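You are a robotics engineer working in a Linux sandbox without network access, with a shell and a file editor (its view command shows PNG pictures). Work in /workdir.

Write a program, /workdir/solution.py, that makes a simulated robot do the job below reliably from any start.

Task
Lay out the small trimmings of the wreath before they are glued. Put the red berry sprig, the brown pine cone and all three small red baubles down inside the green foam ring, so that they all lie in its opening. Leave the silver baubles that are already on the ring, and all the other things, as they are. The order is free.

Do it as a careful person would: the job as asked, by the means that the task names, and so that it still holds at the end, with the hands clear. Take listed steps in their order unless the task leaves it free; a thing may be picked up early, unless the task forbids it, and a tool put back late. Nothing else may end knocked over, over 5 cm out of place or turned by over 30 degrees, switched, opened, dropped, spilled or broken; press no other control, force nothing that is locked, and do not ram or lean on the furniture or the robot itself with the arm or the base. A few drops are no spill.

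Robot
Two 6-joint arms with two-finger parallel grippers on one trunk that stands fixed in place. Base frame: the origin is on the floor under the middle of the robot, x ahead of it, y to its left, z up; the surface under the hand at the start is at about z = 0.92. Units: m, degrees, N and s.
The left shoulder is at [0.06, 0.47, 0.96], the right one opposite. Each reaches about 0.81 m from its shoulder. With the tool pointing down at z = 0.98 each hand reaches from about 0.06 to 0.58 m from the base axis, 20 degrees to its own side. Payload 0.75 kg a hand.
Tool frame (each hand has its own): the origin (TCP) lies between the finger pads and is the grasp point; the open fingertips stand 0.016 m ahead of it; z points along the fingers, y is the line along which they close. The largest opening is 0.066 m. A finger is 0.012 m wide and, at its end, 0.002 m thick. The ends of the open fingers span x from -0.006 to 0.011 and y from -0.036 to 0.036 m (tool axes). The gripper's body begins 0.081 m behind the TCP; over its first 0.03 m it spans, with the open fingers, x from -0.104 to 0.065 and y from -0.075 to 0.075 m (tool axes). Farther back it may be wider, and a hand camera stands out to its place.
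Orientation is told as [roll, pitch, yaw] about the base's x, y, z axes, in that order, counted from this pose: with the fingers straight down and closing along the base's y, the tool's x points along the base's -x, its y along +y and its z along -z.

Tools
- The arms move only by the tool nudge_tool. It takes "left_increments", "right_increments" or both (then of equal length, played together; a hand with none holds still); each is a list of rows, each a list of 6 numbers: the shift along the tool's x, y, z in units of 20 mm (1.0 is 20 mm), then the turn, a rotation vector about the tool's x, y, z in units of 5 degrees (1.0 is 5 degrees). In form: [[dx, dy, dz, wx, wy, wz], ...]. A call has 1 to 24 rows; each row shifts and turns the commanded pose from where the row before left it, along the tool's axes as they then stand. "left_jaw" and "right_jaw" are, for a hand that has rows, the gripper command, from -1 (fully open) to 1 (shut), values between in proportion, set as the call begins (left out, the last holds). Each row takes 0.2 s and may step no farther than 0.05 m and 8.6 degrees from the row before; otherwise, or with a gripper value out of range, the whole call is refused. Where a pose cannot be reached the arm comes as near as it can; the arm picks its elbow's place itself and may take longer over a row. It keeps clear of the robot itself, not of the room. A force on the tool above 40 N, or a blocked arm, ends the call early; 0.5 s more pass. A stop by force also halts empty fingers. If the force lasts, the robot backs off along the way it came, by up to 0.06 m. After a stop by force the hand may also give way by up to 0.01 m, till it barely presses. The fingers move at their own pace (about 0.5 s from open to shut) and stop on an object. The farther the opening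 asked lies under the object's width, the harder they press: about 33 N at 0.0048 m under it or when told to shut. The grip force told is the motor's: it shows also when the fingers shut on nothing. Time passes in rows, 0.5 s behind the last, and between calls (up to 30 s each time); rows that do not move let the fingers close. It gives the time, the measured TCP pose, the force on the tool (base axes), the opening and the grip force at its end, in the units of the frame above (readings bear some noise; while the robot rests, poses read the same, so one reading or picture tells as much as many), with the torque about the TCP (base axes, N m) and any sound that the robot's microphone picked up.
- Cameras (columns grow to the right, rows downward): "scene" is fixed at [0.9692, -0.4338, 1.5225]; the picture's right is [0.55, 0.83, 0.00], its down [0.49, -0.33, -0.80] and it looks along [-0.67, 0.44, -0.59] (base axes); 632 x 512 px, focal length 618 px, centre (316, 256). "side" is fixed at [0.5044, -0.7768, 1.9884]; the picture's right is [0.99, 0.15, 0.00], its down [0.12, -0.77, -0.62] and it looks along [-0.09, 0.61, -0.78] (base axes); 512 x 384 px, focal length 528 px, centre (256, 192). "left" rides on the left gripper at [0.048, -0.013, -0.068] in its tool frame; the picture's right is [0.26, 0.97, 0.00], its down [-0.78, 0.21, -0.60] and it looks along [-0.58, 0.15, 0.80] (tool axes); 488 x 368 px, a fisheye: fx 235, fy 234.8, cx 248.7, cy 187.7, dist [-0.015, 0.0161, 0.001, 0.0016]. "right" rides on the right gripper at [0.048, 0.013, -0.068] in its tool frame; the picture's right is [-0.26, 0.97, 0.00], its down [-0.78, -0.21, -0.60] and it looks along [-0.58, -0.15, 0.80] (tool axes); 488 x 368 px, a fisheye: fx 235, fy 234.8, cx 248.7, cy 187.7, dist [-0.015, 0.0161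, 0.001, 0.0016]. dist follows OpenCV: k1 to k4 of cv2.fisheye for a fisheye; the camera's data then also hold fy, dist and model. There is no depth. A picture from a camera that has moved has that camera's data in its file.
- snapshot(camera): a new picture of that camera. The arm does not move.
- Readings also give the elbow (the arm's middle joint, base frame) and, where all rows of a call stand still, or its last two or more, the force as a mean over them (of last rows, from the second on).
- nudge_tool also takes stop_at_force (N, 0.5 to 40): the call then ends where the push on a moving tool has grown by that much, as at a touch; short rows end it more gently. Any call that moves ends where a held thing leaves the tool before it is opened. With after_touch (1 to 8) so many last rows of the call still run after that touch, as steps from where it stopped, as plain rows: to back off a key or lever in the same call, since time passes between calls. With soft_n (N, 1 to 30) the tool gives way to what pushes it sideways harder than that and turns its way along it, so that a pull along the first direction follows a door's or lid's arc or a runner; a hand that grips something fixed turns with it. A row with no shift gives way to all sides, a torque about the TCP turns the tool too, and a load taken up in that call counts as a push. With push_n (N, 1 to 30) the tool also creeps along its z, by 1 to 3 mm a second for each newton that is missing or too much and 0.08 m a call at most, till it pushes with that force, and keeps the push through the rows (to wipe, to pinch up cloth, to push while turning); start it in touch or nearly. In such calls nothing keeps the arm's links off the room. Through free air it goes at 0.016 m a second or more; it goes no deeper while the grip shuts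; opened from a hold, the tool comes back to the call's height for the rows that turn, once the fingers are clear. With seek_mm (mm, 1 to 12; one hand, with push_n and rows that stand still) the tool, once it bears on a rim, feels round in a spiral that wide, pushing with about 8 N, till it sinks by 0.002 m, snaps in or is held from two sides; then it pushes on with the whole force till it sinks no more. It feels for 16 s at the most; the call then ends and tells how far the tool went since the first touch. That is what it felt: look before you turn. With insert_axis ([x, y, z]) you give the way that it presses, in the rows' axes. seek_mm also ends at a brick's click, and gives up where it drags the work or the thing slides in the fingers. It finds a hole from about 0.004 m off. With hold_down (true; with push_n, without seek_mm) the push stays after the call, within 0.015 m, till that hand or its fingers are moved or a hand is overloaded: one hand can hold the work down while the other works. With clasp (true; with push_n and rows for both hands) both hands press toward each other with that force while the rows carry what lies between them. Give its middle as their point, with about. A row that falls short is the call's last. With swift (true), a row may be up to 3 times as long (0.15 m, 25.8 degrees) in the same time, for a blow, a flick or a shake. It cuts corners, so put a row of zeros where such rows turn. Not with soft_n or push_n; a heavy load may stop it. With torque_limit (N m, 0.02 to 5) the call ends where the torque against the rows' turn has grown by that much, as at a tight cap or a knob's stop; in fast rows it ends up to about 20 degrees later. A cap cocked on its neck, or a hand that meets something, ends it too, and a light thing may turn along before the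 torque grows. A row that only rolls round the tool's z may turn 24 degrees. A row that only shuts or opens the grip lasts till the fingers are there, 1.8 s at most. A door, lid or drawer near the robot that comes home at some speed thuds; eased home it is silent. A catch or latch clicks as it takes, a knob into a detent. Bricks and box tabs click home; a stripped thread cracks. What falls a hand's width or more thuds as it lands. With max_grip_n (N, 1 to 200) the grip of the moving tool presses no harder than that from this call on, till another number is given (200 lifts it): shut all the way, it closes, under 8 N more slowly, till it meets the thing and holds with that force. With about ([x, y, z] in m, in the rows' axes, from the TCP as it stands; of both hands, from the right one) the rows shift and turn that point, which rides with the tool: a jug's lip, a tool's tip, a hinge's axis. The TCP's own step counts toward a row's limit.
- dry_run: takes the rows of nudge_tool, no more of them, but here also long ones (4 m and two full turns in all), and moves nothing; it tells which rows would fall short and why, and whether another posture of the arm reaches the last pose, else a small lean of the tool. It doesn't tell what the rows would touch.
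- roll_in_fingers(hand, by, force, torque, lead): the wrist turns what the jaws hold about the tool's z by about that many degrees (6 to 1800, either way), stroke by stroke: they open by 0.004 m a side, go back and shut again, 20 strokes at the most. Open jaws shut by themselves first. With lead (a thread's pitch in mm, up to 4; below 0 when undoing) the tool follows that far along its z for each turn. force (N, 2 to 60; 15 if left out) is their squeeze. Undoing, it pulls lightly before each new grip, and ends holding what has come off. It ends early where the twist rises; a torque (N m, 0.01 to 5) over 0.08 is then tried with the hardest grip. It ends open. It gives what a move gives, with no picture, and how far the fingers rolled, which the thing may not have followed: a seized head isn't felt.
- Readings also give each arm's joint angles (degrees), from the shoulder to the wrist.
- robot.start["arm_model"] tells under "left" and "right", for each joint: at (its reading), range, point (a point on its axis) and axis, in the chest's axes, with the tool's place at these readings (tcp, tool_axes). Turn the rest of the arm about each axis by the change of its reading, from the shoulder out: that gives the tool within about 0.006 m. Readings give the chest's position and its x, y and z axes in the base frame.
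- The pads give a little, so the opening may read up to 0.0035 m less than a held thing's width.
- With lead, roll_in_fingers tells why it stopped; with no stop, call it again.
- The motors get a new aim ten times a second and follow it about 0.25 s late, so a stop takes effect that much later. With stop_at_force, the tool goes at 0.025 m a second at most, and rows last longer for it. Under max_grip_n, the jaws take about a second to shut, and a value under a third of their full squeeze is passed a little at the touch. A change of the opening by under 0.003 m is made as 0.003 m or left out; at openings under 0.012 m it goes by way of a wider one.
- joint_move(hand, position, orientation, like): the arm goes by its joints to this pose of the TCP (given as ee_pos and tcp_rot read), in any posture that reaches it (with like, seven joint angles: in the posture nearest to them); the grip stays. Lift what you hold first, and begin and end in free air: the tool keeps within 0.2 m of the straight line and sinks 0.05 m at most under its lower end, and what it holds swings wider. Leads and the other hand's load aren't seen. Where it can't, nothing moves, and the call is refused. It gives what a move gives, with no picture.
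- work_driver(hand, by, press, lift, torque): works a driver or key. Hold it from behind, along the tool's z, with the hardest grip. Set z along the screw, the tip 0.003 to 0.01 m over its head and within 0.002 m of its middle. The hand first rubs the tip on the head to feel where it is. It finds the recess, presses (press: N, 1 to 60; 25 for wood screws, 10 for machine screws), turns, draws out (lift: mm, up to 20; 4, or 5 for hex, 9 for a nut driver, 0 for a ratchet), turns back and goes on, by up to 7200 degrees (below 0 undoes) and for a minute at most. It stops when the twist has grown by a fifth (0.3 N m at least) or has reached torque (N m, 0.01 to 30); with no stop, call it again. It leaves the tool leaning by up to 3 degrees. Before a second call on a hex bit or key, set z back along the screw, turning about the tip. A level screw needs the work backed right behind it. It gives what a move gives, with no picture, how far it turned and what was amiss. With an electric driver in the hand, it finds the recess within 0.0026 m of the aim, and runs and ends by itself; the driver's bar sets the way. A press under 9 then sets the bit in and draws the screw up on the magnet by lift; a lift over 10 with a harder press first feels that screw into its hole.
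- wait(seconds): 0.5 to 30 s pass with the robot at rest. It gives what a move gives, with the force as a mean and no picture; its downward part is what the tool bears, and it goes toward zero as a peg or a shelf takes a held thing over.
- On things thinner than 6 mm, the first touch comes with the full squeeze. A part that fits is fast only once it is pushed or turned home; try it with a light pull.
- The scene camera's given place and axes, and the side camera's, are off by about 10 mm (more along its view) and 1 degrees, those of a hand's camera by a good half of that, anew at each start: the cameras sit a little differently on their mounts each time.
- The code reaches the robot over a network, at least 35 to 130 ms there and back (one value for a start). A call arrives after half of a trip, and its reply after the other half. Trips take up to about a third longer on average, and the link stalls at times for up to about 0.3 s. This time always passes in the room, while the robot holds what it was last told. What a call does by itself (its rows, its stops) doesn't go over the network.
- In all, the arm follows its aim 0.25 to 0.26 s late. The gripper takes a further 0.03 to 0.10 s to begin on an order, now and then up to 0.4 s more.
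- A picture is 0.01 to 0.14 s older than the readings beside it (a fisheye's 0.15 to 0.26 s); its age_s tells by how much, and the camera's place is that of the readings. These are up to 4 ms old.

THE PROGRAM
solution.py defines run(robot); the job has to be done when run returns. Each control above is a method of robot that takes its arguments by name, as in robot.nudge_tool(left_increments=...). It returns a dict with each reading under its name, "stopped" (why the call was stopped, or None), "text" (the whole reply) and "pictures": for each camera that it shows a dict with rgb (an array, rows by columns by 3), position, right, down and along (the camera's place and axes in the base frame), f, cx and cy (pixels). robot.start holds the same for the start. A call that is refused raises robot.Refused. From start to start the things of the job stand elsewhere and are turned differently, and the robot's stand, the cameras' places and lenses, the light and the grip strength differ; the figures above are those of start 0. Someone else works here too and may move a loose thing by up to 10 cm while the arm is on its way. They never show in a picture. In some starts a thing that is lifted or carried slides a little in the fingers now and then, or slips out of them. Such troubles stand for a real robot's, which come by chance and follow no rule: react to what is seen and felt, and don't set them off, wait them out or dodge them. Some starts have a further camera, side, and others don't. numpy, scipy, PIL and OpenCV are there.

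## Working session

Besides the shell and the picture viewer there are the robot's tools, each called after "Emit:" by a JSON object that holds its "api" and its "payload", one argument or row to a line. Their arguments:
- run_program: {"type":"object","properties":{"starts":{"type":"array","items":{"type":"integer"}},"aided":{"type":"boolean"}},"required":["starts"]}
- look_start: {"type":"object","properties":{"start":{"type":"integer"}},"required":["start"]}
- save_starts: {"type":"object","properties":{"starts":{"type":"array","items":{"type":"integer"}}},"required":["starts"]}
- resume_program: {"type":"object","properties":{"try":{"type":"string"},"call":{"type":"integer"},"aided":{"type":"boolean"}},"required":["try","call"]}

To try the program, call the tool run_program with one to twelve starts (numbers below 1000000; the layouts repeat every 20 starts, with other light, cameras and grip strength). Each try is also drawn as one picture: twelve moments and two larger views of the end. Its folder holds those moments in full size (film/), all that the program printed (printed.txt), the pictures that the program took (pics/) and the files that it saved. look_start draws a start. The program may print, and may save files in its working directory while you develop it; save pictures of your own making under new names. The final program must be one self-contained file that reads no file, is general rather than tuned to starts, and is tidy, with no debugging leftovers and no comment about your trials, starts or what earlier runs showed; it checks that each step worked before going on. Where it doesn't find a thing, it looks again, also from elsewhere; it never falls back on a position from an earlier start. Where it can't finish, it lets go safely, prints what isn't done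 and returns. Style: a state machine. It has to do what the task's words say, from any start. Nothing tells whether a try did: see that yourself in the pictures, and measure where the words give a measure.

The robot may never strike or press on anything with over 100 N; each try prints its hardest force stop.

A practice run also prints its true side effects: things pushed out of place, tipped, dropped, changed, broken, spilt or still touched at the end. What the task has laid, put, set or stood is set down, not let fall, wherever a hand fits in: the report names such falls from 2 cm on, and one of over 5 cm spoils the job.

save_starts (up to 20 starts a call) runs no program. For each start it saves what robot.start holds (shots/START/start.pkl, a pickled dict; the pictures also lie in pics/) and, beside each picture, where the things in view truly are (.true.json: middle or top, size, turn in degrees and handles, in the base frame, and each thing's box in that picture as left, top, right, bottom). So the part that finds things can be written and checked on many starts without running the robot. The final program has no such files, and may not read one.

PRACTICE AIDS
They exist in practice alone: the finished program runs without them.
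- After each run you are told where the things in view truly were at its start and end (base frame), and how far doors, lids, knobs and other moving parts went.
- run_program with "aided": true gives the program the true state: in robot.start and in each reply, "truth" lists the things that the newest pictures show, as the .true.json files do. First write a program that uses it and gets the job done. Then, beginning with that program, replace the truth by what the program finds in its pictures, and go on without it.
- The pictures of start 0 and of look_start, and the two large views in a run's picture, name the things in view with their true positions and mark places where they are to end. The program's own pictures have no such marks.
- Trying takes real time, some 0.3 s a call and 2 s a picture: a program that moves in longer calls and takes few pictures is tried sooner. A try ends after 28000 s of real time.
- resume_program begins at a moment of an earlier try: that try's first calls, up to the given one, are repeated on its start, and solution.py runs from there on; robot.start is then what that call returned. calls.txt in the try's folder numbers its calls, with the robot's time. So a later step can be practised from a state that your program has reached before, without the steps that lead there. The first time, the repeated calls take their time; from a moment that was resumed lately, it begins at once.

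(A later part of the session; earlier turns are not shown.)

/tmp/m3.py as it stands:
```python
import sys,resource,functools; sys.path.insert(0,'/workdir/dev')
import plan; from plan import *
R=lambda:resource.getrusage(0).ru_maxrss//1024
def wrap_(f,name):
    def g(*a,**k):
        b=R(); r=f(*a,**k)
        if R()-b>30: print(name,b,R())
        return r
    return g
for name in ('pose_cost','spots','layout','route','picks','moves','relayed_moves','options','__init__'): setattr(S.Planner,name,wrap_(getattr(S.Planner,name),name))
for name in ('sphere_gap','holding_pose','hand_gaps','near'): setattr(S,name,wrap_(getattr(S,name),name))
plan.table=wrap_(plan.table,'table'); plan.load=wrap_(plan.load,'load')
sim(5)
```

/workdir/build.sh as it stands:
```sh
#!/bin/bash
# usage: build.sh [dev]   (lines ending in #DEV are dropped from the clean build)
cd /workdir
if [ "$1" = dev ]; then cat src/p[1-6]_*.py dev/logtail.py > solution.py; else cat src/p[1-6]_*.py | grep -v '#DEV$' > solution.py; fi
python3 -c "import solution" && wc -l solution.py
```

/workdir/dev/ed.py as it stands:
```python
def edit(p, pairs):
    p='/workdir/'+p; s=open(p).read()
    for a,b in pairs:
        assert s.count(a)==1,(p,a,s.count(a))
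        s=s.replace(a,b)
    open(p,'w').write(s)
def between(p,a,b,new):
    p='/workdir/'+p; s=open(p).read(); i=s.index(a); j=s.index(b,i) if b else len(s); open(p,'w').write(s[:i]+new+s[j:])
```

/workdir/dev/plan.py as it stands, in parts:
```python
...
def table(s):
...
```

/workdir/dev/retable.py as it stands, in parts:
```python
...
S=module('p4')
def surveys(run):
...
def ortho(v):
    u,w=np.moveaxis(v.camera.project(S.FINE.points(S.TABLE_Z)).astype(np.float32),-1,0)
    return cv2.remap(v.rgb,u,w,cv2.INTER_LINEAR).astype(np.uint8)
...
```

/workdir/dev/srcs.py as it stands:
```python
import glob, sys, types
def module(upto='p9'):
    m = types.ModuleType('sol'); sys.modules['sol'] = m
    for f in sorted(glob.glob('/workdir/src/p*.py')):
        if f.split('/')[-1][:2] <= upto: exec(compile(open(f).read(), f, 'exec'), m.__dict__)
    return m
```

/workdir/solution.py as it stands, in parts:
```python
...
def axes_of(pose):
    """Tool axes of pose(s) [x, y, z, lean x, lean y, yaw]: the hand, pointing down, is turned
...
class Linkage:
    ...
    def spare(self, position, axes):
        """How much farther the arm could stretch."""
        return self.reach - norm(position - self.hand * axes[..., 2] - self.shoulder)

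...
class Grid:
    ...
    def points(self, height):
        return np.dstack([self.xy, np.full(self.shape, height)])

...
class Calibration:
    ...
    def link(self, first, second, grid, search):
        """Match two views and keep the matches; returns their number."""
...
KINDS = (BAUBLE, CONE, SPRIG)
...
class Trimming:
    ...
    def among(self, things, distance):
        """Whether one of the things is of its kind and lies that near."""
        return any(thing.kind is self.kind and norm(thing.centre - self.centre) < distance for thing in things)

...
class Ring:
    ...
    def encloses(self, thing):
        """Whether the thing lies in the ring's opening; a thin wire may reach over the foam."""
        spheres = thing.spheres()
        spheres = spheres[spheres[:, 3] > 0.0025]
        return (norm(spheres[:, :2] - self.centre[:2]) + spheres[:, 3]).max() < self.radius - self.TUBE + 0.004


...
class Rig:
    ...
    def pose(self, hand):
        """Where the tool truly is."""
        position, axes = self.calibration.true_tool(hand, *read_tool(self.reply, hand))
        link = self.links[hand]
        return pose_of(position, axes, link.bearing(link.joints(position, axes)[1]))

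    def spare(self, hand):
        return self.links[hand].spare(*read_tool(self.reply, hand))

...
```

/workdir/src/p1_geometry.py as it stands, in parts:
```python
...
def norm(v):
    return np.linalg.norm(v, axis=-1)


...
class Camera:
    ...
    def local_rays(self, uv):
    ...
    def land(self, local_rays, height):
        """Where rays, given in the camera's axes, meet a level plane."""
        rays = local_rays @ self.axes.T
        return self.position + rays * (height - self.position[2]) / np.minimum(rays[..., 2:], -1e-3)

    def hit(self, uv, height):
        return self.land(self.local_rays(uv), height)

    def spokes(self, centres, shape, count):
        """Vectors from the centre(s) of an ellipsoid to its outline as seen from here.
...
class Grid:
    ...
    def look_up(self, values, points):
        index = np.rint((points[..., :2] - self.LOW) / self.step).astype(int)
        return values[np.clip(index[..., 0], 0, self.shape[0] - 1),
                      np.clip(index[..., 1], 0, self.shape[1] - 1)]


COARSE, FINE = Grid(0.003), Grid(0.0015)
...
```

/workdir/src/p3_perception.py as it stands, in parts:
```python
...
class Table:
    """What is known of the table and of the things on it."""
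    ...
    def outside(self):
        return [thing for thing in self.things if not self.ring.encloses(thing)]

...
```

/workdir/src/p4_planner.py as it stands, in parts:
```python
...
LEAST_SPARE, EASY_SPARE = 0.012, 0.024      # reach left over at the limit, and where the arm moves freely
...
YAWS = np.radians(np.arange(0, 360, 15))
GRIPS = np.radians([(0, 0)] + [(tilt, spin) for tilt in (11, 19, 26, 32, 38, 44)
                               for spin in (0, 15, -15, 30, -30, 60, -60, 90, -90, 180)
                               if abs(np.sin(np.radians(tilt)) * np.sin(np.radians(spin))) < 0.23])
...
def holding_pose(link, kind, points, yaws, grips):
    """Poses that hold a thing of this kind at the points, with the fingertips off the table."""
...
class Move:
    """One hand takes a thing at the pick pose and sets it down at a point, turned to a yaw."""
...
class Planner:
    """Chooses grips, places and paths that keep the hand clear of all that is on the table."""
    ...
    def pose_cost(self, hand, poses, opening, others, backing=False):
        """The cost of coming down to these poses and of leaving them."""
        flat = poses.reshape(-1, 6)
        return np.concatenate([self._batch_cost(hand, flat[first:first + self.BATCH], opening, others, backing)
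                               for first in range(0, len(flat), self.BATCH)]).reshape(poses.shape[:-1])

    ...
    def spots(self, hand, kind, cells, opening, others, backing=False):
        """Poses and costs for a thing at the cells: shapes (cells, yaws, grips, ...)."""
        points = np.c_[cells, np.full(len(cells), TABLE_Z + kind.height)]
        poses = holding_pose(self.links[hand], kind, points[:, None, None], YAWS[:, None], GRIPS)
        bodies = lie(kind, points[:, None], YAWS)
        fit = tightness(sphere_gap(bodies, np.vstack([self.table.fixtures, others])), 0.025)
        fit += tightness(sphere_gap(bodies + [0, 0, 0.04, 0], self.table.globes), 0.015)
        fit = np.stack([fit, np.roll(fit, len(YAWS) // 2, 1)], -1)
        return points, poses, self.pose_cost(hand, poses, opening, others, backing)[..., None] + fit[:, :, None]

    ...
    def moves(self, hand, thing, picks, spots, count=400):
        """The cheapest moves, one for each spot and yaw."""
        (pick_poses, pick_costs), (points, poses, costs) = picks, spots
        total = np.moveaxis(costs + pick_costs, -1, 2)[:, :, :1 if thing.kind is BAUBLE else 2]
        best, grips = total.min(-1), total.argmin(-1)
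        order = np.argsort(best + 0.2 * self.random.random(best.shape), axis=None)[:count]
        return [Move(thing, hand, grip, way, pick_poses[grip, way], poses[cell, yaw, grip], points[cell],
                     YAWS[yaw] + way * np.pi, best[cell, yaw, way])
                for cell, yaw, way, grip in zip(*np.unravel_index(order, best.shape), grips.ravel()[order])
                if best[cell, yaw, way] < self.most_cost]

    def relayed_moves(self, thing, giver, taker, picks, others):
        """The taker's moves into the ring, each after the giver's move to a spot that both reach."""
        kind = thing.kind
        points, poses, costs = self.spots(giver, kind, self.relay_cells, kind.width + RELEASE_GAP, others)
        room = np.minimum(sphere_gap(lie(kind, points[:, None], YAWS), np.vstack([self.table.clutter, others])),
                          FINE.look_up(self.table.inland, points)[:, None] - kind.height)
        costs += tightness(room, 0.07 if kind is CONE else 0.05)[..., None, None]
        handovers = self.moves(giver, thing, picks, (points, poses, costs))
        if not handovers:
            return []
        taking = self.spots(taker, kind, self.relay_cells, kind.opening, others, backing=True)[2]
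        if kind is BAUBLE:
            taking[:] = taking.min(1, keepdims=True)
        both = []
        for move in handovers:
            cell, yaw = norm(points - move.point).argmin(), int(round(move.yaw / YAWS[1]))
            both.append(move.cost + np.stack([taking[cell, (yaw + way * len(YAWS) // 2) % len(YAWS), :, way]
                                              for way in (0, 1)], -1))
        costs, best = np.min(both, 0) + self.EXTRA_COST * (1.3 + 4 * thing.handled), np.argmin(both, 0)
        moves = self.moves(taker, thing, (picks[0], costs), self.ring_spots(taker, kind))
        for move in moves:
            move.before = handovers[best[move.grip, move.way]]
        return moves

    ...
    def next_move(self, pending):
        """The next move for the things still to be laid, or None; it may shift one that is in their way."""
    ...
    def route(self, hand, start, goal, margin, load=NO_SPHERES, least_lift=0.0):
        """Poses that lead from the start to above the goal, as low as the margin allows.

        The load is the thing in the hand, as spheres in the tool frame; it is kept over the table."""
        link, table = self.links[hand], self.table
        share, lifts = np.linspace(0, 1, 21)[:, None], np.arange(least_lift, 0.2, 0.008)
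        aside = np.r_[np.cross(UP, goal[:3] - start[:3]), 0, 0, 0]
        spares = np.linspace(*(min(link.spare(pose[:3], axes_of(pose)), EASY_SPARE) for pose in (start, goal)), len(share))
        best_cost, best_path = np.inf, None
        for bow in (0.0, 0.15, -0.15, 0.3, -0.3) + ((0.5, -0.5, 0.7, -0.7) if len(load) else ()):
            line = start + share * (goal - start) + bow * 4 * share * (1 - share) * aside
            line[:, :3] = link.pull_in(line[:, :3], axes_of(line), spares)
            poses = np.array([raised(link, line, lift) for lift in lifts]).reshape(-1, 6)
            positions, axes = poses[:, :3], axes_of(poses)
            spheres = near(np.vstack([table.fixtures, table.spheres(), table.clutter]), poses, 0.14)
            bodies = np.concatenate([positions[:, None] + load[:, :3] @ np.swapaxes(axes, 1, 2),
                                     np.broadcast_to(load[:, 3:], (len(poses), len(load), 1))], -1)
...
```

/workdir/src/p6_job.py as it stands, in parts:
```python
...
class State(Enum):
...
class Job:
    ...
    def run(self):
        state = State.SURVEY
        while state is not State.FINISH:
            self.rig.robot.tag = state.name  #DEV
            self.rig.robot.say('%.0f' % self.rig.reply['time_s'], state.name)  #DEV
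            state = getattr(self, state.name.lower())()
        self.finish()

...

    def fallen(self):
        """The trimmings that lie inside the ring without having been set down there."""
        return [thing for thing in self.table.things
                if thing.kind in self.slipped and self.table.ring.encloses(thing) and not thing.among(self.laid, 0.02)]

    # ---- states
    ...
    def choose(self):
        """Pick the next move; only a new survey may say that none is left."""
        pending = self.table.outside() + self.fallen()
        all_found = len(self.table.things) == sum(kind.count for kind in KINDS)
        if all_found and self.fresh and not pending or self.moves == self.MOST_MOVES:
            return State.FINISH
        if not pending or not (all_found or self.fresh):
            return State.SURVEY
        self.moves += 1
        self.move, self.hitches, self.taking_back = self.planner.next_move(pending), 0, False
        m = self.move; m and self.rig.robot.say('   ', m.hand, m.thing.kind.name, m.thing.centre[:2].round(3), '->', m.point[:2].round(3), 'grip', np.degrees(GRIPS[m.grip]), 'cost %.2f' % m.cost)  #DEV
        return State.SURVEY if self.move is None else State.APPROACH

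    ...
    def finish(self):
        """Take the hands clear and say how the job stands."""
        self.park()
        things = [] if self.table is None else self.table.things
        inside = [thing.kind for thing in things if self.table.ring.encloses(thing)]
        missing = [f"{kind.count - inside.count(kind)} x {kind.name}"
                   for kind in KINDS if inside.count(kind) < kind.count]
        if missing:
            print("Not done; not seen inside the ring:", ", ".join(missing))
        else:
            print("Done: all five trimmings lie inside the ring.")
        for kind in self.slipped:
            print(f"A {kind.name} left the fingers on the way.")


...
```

```bash
cd /workdir/dev && cat > /tmp/r.py <<'E'
import sys; sys.path.insert(0,'/workdir/dev')
from retable import *
ims=[]
for run in ('014_start38','014_start33','015_start25'):
    links,cal,SV,other=surveys(run); t=S.Table(SV[0],cal); P=S.Planner(links,t,{h:[] for h in S.HANDS},3.0); im=ortho(SV[0][0])
    px=lambda c:tuple(int(x) for x in((c[:2]-S.FINE.LOW)/S.FINE.step)[::-1])
    cv2.drawContours(im,cv2.findContours((t.inland>0).astype(np.uint8),0,1)[0],-1,(0,255,255),1)
    for c in P.relay_cells: cv2.circle(im,px(c),1,(0,0,255),-1)
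    for it in range(9):
        o=t.outside()
        if not o: break
        m=P.next_move(o); rel=not S.norm(m.point[:2]-t.ring.centre[:2])<.15
        print(run,m.hand,m.thing.kind.name,m.thing.centre[:2].round(2),m.point[:2].round(2),'%.2f'%m.cost,'RELAY inland %.3f'%S.FINE.look_up(t.inland,m.point) if rel else '')
        if rel: cv2.circle(im,px(m.point),12,(255,0,255),2)
        m.thing.centre,m.thing.yaw=m.point,m.yaw; m.thing.handled+=1
    ims.append(im[20:330,200:760])
cv2.imwrite('a.png',np.vstack(ims)[...,::-1])
E
python3 /tmp/r.py | grep -A1 RELAY
```

```text
014_start38 right red bauble [ 0.37 -0.16] [ 0.35 -0.17] 0.27 RELAY inland 0.042
014_start38 right pine cone [ 0.5 -0.2] [0.56 0.01] 0.72 
--
014_start38 right red bauble [ 0.54 -0.3 ] [ 0.36 -0.15] 0.17 RELAY inland 0.049
014_start38 left red bauble [ 0.36 -0.15] [0.51 0.14] 0.70 
--
015_start25 right pine cone [ 0.35 -0.19] [ 0.35 -0.09] 0.05 RELAY inland 0.088
015_start25 right red bauble [ 0.47 -0.2 ] [ 0.44 -0.09] 0.04 RELAY inland 0.167
015_start25 left red bauble [0.38 0.37] [0.38 0.23] 0.03 
```

View /workdir/dev/a.png

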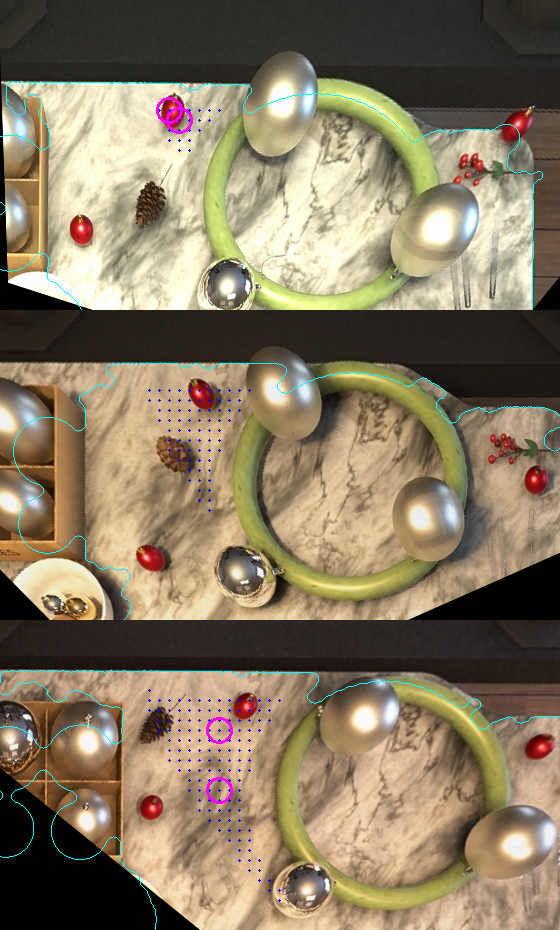

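```bash
cd /workdir && cat > /tmp/e.py <<'E'
import sys; sys.path.insert(0,'/workdir/dev')
from ed import *
edit('src/p4_planner.py',[
('"""Poses and costs for a thing at the cells: shapes (cells, yaws, grips, ...)."""','"""The points at the cells, and the costs of holding a thing there: shape (cells, yaws, grips, 2)."""'),
("return points, poses, self.pose_cost(","return points, self.pose_cost("),
("""        (pick_poses, pick_costs), (points, poses, costs) = picks, spots
""","""        (pick_poses, pick_costs), (points, costs) = picks, spots
"""),
("""        best, grips = total.min(-1), total.argmin(-1)
        order = np.argsort(best + 0.2 * self.random.random(best.shape), axis=None)[:count]
        return [Move(thing, hand, grip, way, pick_poses[grip, way], poses[cell, yaw, grip], points[cell],
                     YAWS[yaw] + way * np.pi, best[cell, yaw, way])
                for cell, yaw, way, grip in zip(*np.unravel_index(order, best.shape), grips.ravel()[order])
                if best[cell, yaw, way] < self.most_cost]
""","""        best = total.min(-1)
        order = np.argsort(best + 0.2 * self.random.random(best.shape), axis=None)[:count]
        (cells, yaws, ways), grips = np.unravel_index(order, best.shape), total.argmin(-1).ravel()[order]
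        places = holding_pose(self.links[hand], thing.kind, points[cells], YAWS[yaws], GRIPS[grips])
        return [Move(thing, hand, grip, way, pick_poses[grip, way], place, points[cell],
                     YAWS[yaw] + way * np.pi, best[cell, yaw, way])
                for cell, yaw, way, grip, place in zip(cells, yaws, ways, grips, places)
                if best[cell, yaw, way] < self.most_cost]
"""),
("points, poses, costs = self.spots(giver,","points, costs = self.spots(giver,"),
("self.moves(giver, thing, picks, (points, poses, costs))","self.moves(giver, thing, picks, (points, costs))"),
("others, backing=True)[2]","others, backing=True)[1]"),
("""        spares = np.linspace(*(min(link.spare(pose[:3], axes_of(pose)), EASY_SPARE) for pose in (start, goal)), len(share))
""","""        first, last = (min(link.spare(pose[:3], axes_of(pose)), EASY_SPARE) for pose in (start, goal))
        spares = np.linspace(first, last, len(share))
"""),
])
edit('src/p6_job.py',[
('''    def fallen(self):
        """The trimmings that lie inside the ring without having been set down there."""
        return [thing for thing in self.table.things
                if thing.kind in self.slipped and self.table.ring.encloses(thing) and not thing.among(self.laid, 0.02)]
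''','''    def pending(self):
        """The trimmings that lie outside the ring, or inside without having been set down there."""
        return [thing for thing in self.table.things if not self.table.ring.encloses(thing)
                or (thing.kind in self.slipped and not thing.among(self.laid, 0.02))]
'''),
("""        pending = self.table.outside() + self.fallen()
        all_found = len(self.table.things) == sum(kind.count for kind in KINDS)
        if all_found and self.fresh and not pending or self.moves == self.MOST_MOVES:
""","""        pending, all_found = self.pending(), len(self.table.things) == sum(kind.count for kind in KINDS)
        if (all_found and self.fresh and not pending) or self.moves == self.MOST_MOVES:
"""),
("""        things = [] if self.table is None else self.table.things
        inside = [thing.kind for thing in things if self.table.ring.encloses(thing)]
        missing = [f"{kind.count - inside.count(kind)} x {kind.name}"
                   for kind in KINDS if inside.count(kind) < kind.count]
        if missing:
            print("Not done; not seen inside the ring:", ", ".join(missing))
""","""        things = [] if self.table is None else self.table.things
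        done = [thing.kind for thing in things if thing not in self.pending()]
        missing = [f"{kind.count - done.count(kind)} x {kind.name}" for kind in KINDS if done.count(kind) < kind.count]
        if missing:
            print("Not done; not laid inside the ring:", ", ".join(missing))
"""),
])
E
python3 /tmp/e.py; ./build.sh; cd dev; python3 /tmp/m3.py | cut -c1-200; cd ..; awk 'length>120{print FILENAME":"FNR": "length}' solution.py; python3 - <<'E'
import ast,re,collections
src=open('/workdir/solution.py').read(); tree=ast.parse(src)
names=set()
for n in ast.walk(tree):
    if isinstance(n,(ast.FunctionDef,ast.ClassDef)): names.add(n.name)
    elif isinstance(n,ast.Name) and isinstance(n.ctx,ast.Store): names.add(n.id)
    elif isinstance(n,ast.Attribute) and isinstance(n.ctx,ast.Store): names.add(n.attr)
    elif isinstance(n,ast.alias): names.add(n.asname or n.name)
    elif isinstance(n,ast.arg): names.add(n.arg)
loads=collections.Counter([n.id for n in ast.walk(tree) if isinstance(n,ast.Name) and isinstance(n.ctx,ast.Load)]+[n.attr for n in ast.walk(tree) if isinstance(n,ast.Attribute) and isinstance(n.ctx,ast.Load)])
print(sorted(n for n in names if not loads[n]))
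for f in ast.walk(tree):
    if isinstance(f,ast.FunctionDef):
        st={n.id for n in ast.walk(f) if isinstance(n,ast.Name) and isinstance(n.ctx,ast.Store)}|{a.arg for a in f.args.args}
        ld={n.id for n in ast.walk(f) if isinstance(n,ast.Name) and isinstance(n.ctx,ast.Load)}
        if st-ld-{'_','self'}: print(f.name,st-ld-{'_','self'})
print(re.findall(r'.*(?:DEV|open\(|pickle|truth|say|note).*',src))
E
grep -n "#" solution.py | cut -c1-150
```

```text
1680 solution.py
table 107 140
holding_pose 140 190
spots 140 190
options 140 197
5 11s Rr(-3,-26) t11/180 c0.02 [34/86/53 s50 > 75/53/59 s36] | Lr | Lr | Rp(-10,-23) t11/15 c0.09 [28/99/99 s99 > 48/50/99 s99] | Lp | Lr | Lb
['_', '__init__', 'approach', 'carry', 'choose', 'grasp', 'hit', 'hitch', 'recover', 'release', 'set_down']
['        """Pick the next move; only a new survey may say that none is left."""', '        """Take the hands clear and say how the job stands."""']
22:PAD = np.array([0.0025, 0.0, 0.0])          # middle of the finger pads, tool frame
27:# ---------------------------------------------------------------------------- geometry
239:# ---------------------------------------------------------------------------- calibration
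256:        self.clear = np.ones(self.rgb.shape[:2], np.float32)     # 0 where the table is hidden
496:# ---------------------------------------------------------------------------- perception
503:    height: float           # of the grasp point over the table
504:    width: float            # between the fingers
505:    least_width: float      # under which the fingers are empty
506:    opening: float          # of the fingers before the grasp
507:    twist: float            # how far the fingers may be turned from square
508:    body: tuple             # spheres (x, y, z, radius) that cover it
520:PLAIN, FAINT = 0.62, 0.4    # least scores of a sighting that finds a thing, and of one that only confirms it
529:    doubt: float = 1.0      # how far off its centre may be
530:    handled: int = 0        # how often it has been set down
857:        self.inland = FINE.step * ndimage.distance_transform_edt(top)       # how far from the top's edge
860:            clutter[norm(FINE.xy - globe[:2]) < globe[3] + 0.016] = 1       # the box that holds it
904:# ---------------------------------------------------------------------------- planning
906:HAND_BOXES = np.array([[[-0.020, -0.076, -0.100], [0.025, 0.076, -0.070]],      # finger rail
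907:                       [[0.025, -0.030, -0.095], [0.057, 0.030, -0.066]],       # camera
908:                       [[-0.104, -0.030, -0.135], [0.065, 0.030, -0.081]],      # body
909:                       [[-0.036, -0.036, -0.235], [0.036, 0.036, -0.081]]])     # wrist
911:LEAST_SPARE, EASY_SPARE = 0.012, 0.024      # reach left over at the limit, and where the arm moves freely
1045:    way: int                # 1 where the thing's x points against the hand's yaw
1051:    before: "Move" = None   # the other hand's move that first brings the thing within reach
1084:    EXTRA_COST = 0.3        # of handling a thing once more
1085:    BATCH = 4000            # poses that are checked at once
1301:# ---------------------------------------------------------------------------- motion
1303:TRAVEL, CARRY, CREEP = 0.15, 0.09, 0.04     # top speeds, m/s
1310:    TOUCH_FORCE = 13                            # upward, more than the joints' friction feigns
1311:    SHOULDER_PLAY = np.radians([-0.1, 2.0])     # the lead that its friction takes, sinking and rising
1428:# ---------------------------------------------------------------------------- the job
1448:    # Where each hand looks: offset from the ring (y to its own side), height, twist, least tilt.
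1457:        self.fresh = False          # whether nothing has been done since the last survey
1458:        self.taking_back = False    # whether the thing in the hand is on its way back to where it lay
1459:        self.laid = []              # the trimmings as they were set down
1460:        self.missed = []            # trimmings where a close look didn't find them
1461:        self.slipped = set()        # the kinds of which one has slipped out of the fingers
1462:        self.failures = {hand: [] for hand in HANDS}        # poses at which a step has failed
1471:    # ---- helpers
1516:    # ---- states
```

```bash
cd /workdir && cat > /tmp/e.py <<'E'
import sys; sys.path.insert(0,'/workdir/dev')
from ed import *
edit('src/p1_geometry.py',[("""    def hit(self, uv, height):
        return self.land(self.local_rays(uv), height)

""","")])
edit('src/p6_job.py',[("""        state = State.SURVEY
        while""","""        steps = {State.SURVEY: self.survey, State.CHOOSE: self.choose, State.APPROACH: self.approach,
                 State.GRASP: self.grasp, State.LIFT: self.lift, State.CARRY: self.carry,
                 State.SET_DOWN: self.set_down, State.RELEASE: self.release,
                 State.HITCH: self.hitch, State.RECOVER: self.recover}
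        state = State.SURVEY
        while"""),("getattr(self, state.name.lower())()","steps[state]()")])
E
python3 /tmp/e.py; grep -n "local_rays" src/*.py
```

```text
src/p1_geometry.py:181:    def local_rays(self, uv):
src/p1_geometry.py:191:    def land(self, local_rays, height):
src/p1_geometry.py:193:        rays = local_rays @ self.axes.T
```

```bash
cd /workdir && cat > /tmp/e.py <<'E'
import sys; sys.path.insert(0,'/workdir/dev')
from ed import *
between('src/p1_geometry.py','    def local_rays(self, uv):','    def land(self','')
E
python3 /tmp/e.py; ./build.sh; sed -n '/^class Job/,$p' solution.py | sed -n '1,40p'; cp solution.py dev/clean_v1.py
```

```text
1671 solution.py
class Job:
    """The state machine: each state is a method that returns the next state."""
    MOST_SURVEYS, MOST_IDLE_SURVEYS, MOST_MOVES, MOST_HITCHES = 20, 6, 40, 4
    GRIP_FORCE, LIFT_HEIGHT = 12, 0.036
    # Where each hand looks: offset from the ring (y to its own side), height, twist, least tilt.
    LOOKS = (((-0.06, 0.28), 1.14, 0.0, 0), ((0.0, 0.25), 1.13, -1.1, 0),
             ((0.12, 0.26), 1.13, 0.6, 24), ((0.0, 0.04), 1.17, 0.0, 0))

    def __init__(self, robot):
        self.rig = Rig(robot)
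        self.table = self.planner = self.reference = None
        self.move = self.load = None
        self.surveys = self.idle_surveys = self.moves = self.hitches = 0
        self.fresh = False          # whether nothing has been done since the last survey
        self.taking_back = False    # whether the thing in the hand is on its way back to where it lay
        self.laid = []              # the trimmings as they were set down
        self.missed = []            # trimmings where a close look didn't find them
        self.slipped = set()        # the kinds of which one has slipped out of the fingers
        self.failures = {hand: [] for hand in HANDS}        # poses at which a step has failed
        self.random = np.random.default_rng(0)

    def run(self):
        steps = {State.SURVEY: self.survey, State.CHOOSE: self.choose, State.APPROACH: self.approach,
                 State.GRASP: self.grasp, State.LIFT: self.lift, State.CARRY: self.carry,
                 State.SET_DOWN: self.set_down, State.RELEASE: self.release,
                 State.HITCH: self.hitch, State.RECOVER: self.recover}
        state = State.SURVEY
        while state is not State.FINISH:
            state = steps[state]()
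        self.finish()

    # ---- helpers

    def travel(self, hand, goal):
        """Take the empty hand to a pose, over all that is known to be in the way."""
        for least_spare in (0.02, 0.04, 0.06):
            self.rig.fold(hand, least_spare)
            path = [] if self.planner is None else self.planner.route(hand, self.rig.pose(hand), goal, 0.045)
            if self.rig.glide(hand, [*path, goal], TRAVEL):
                return True
```

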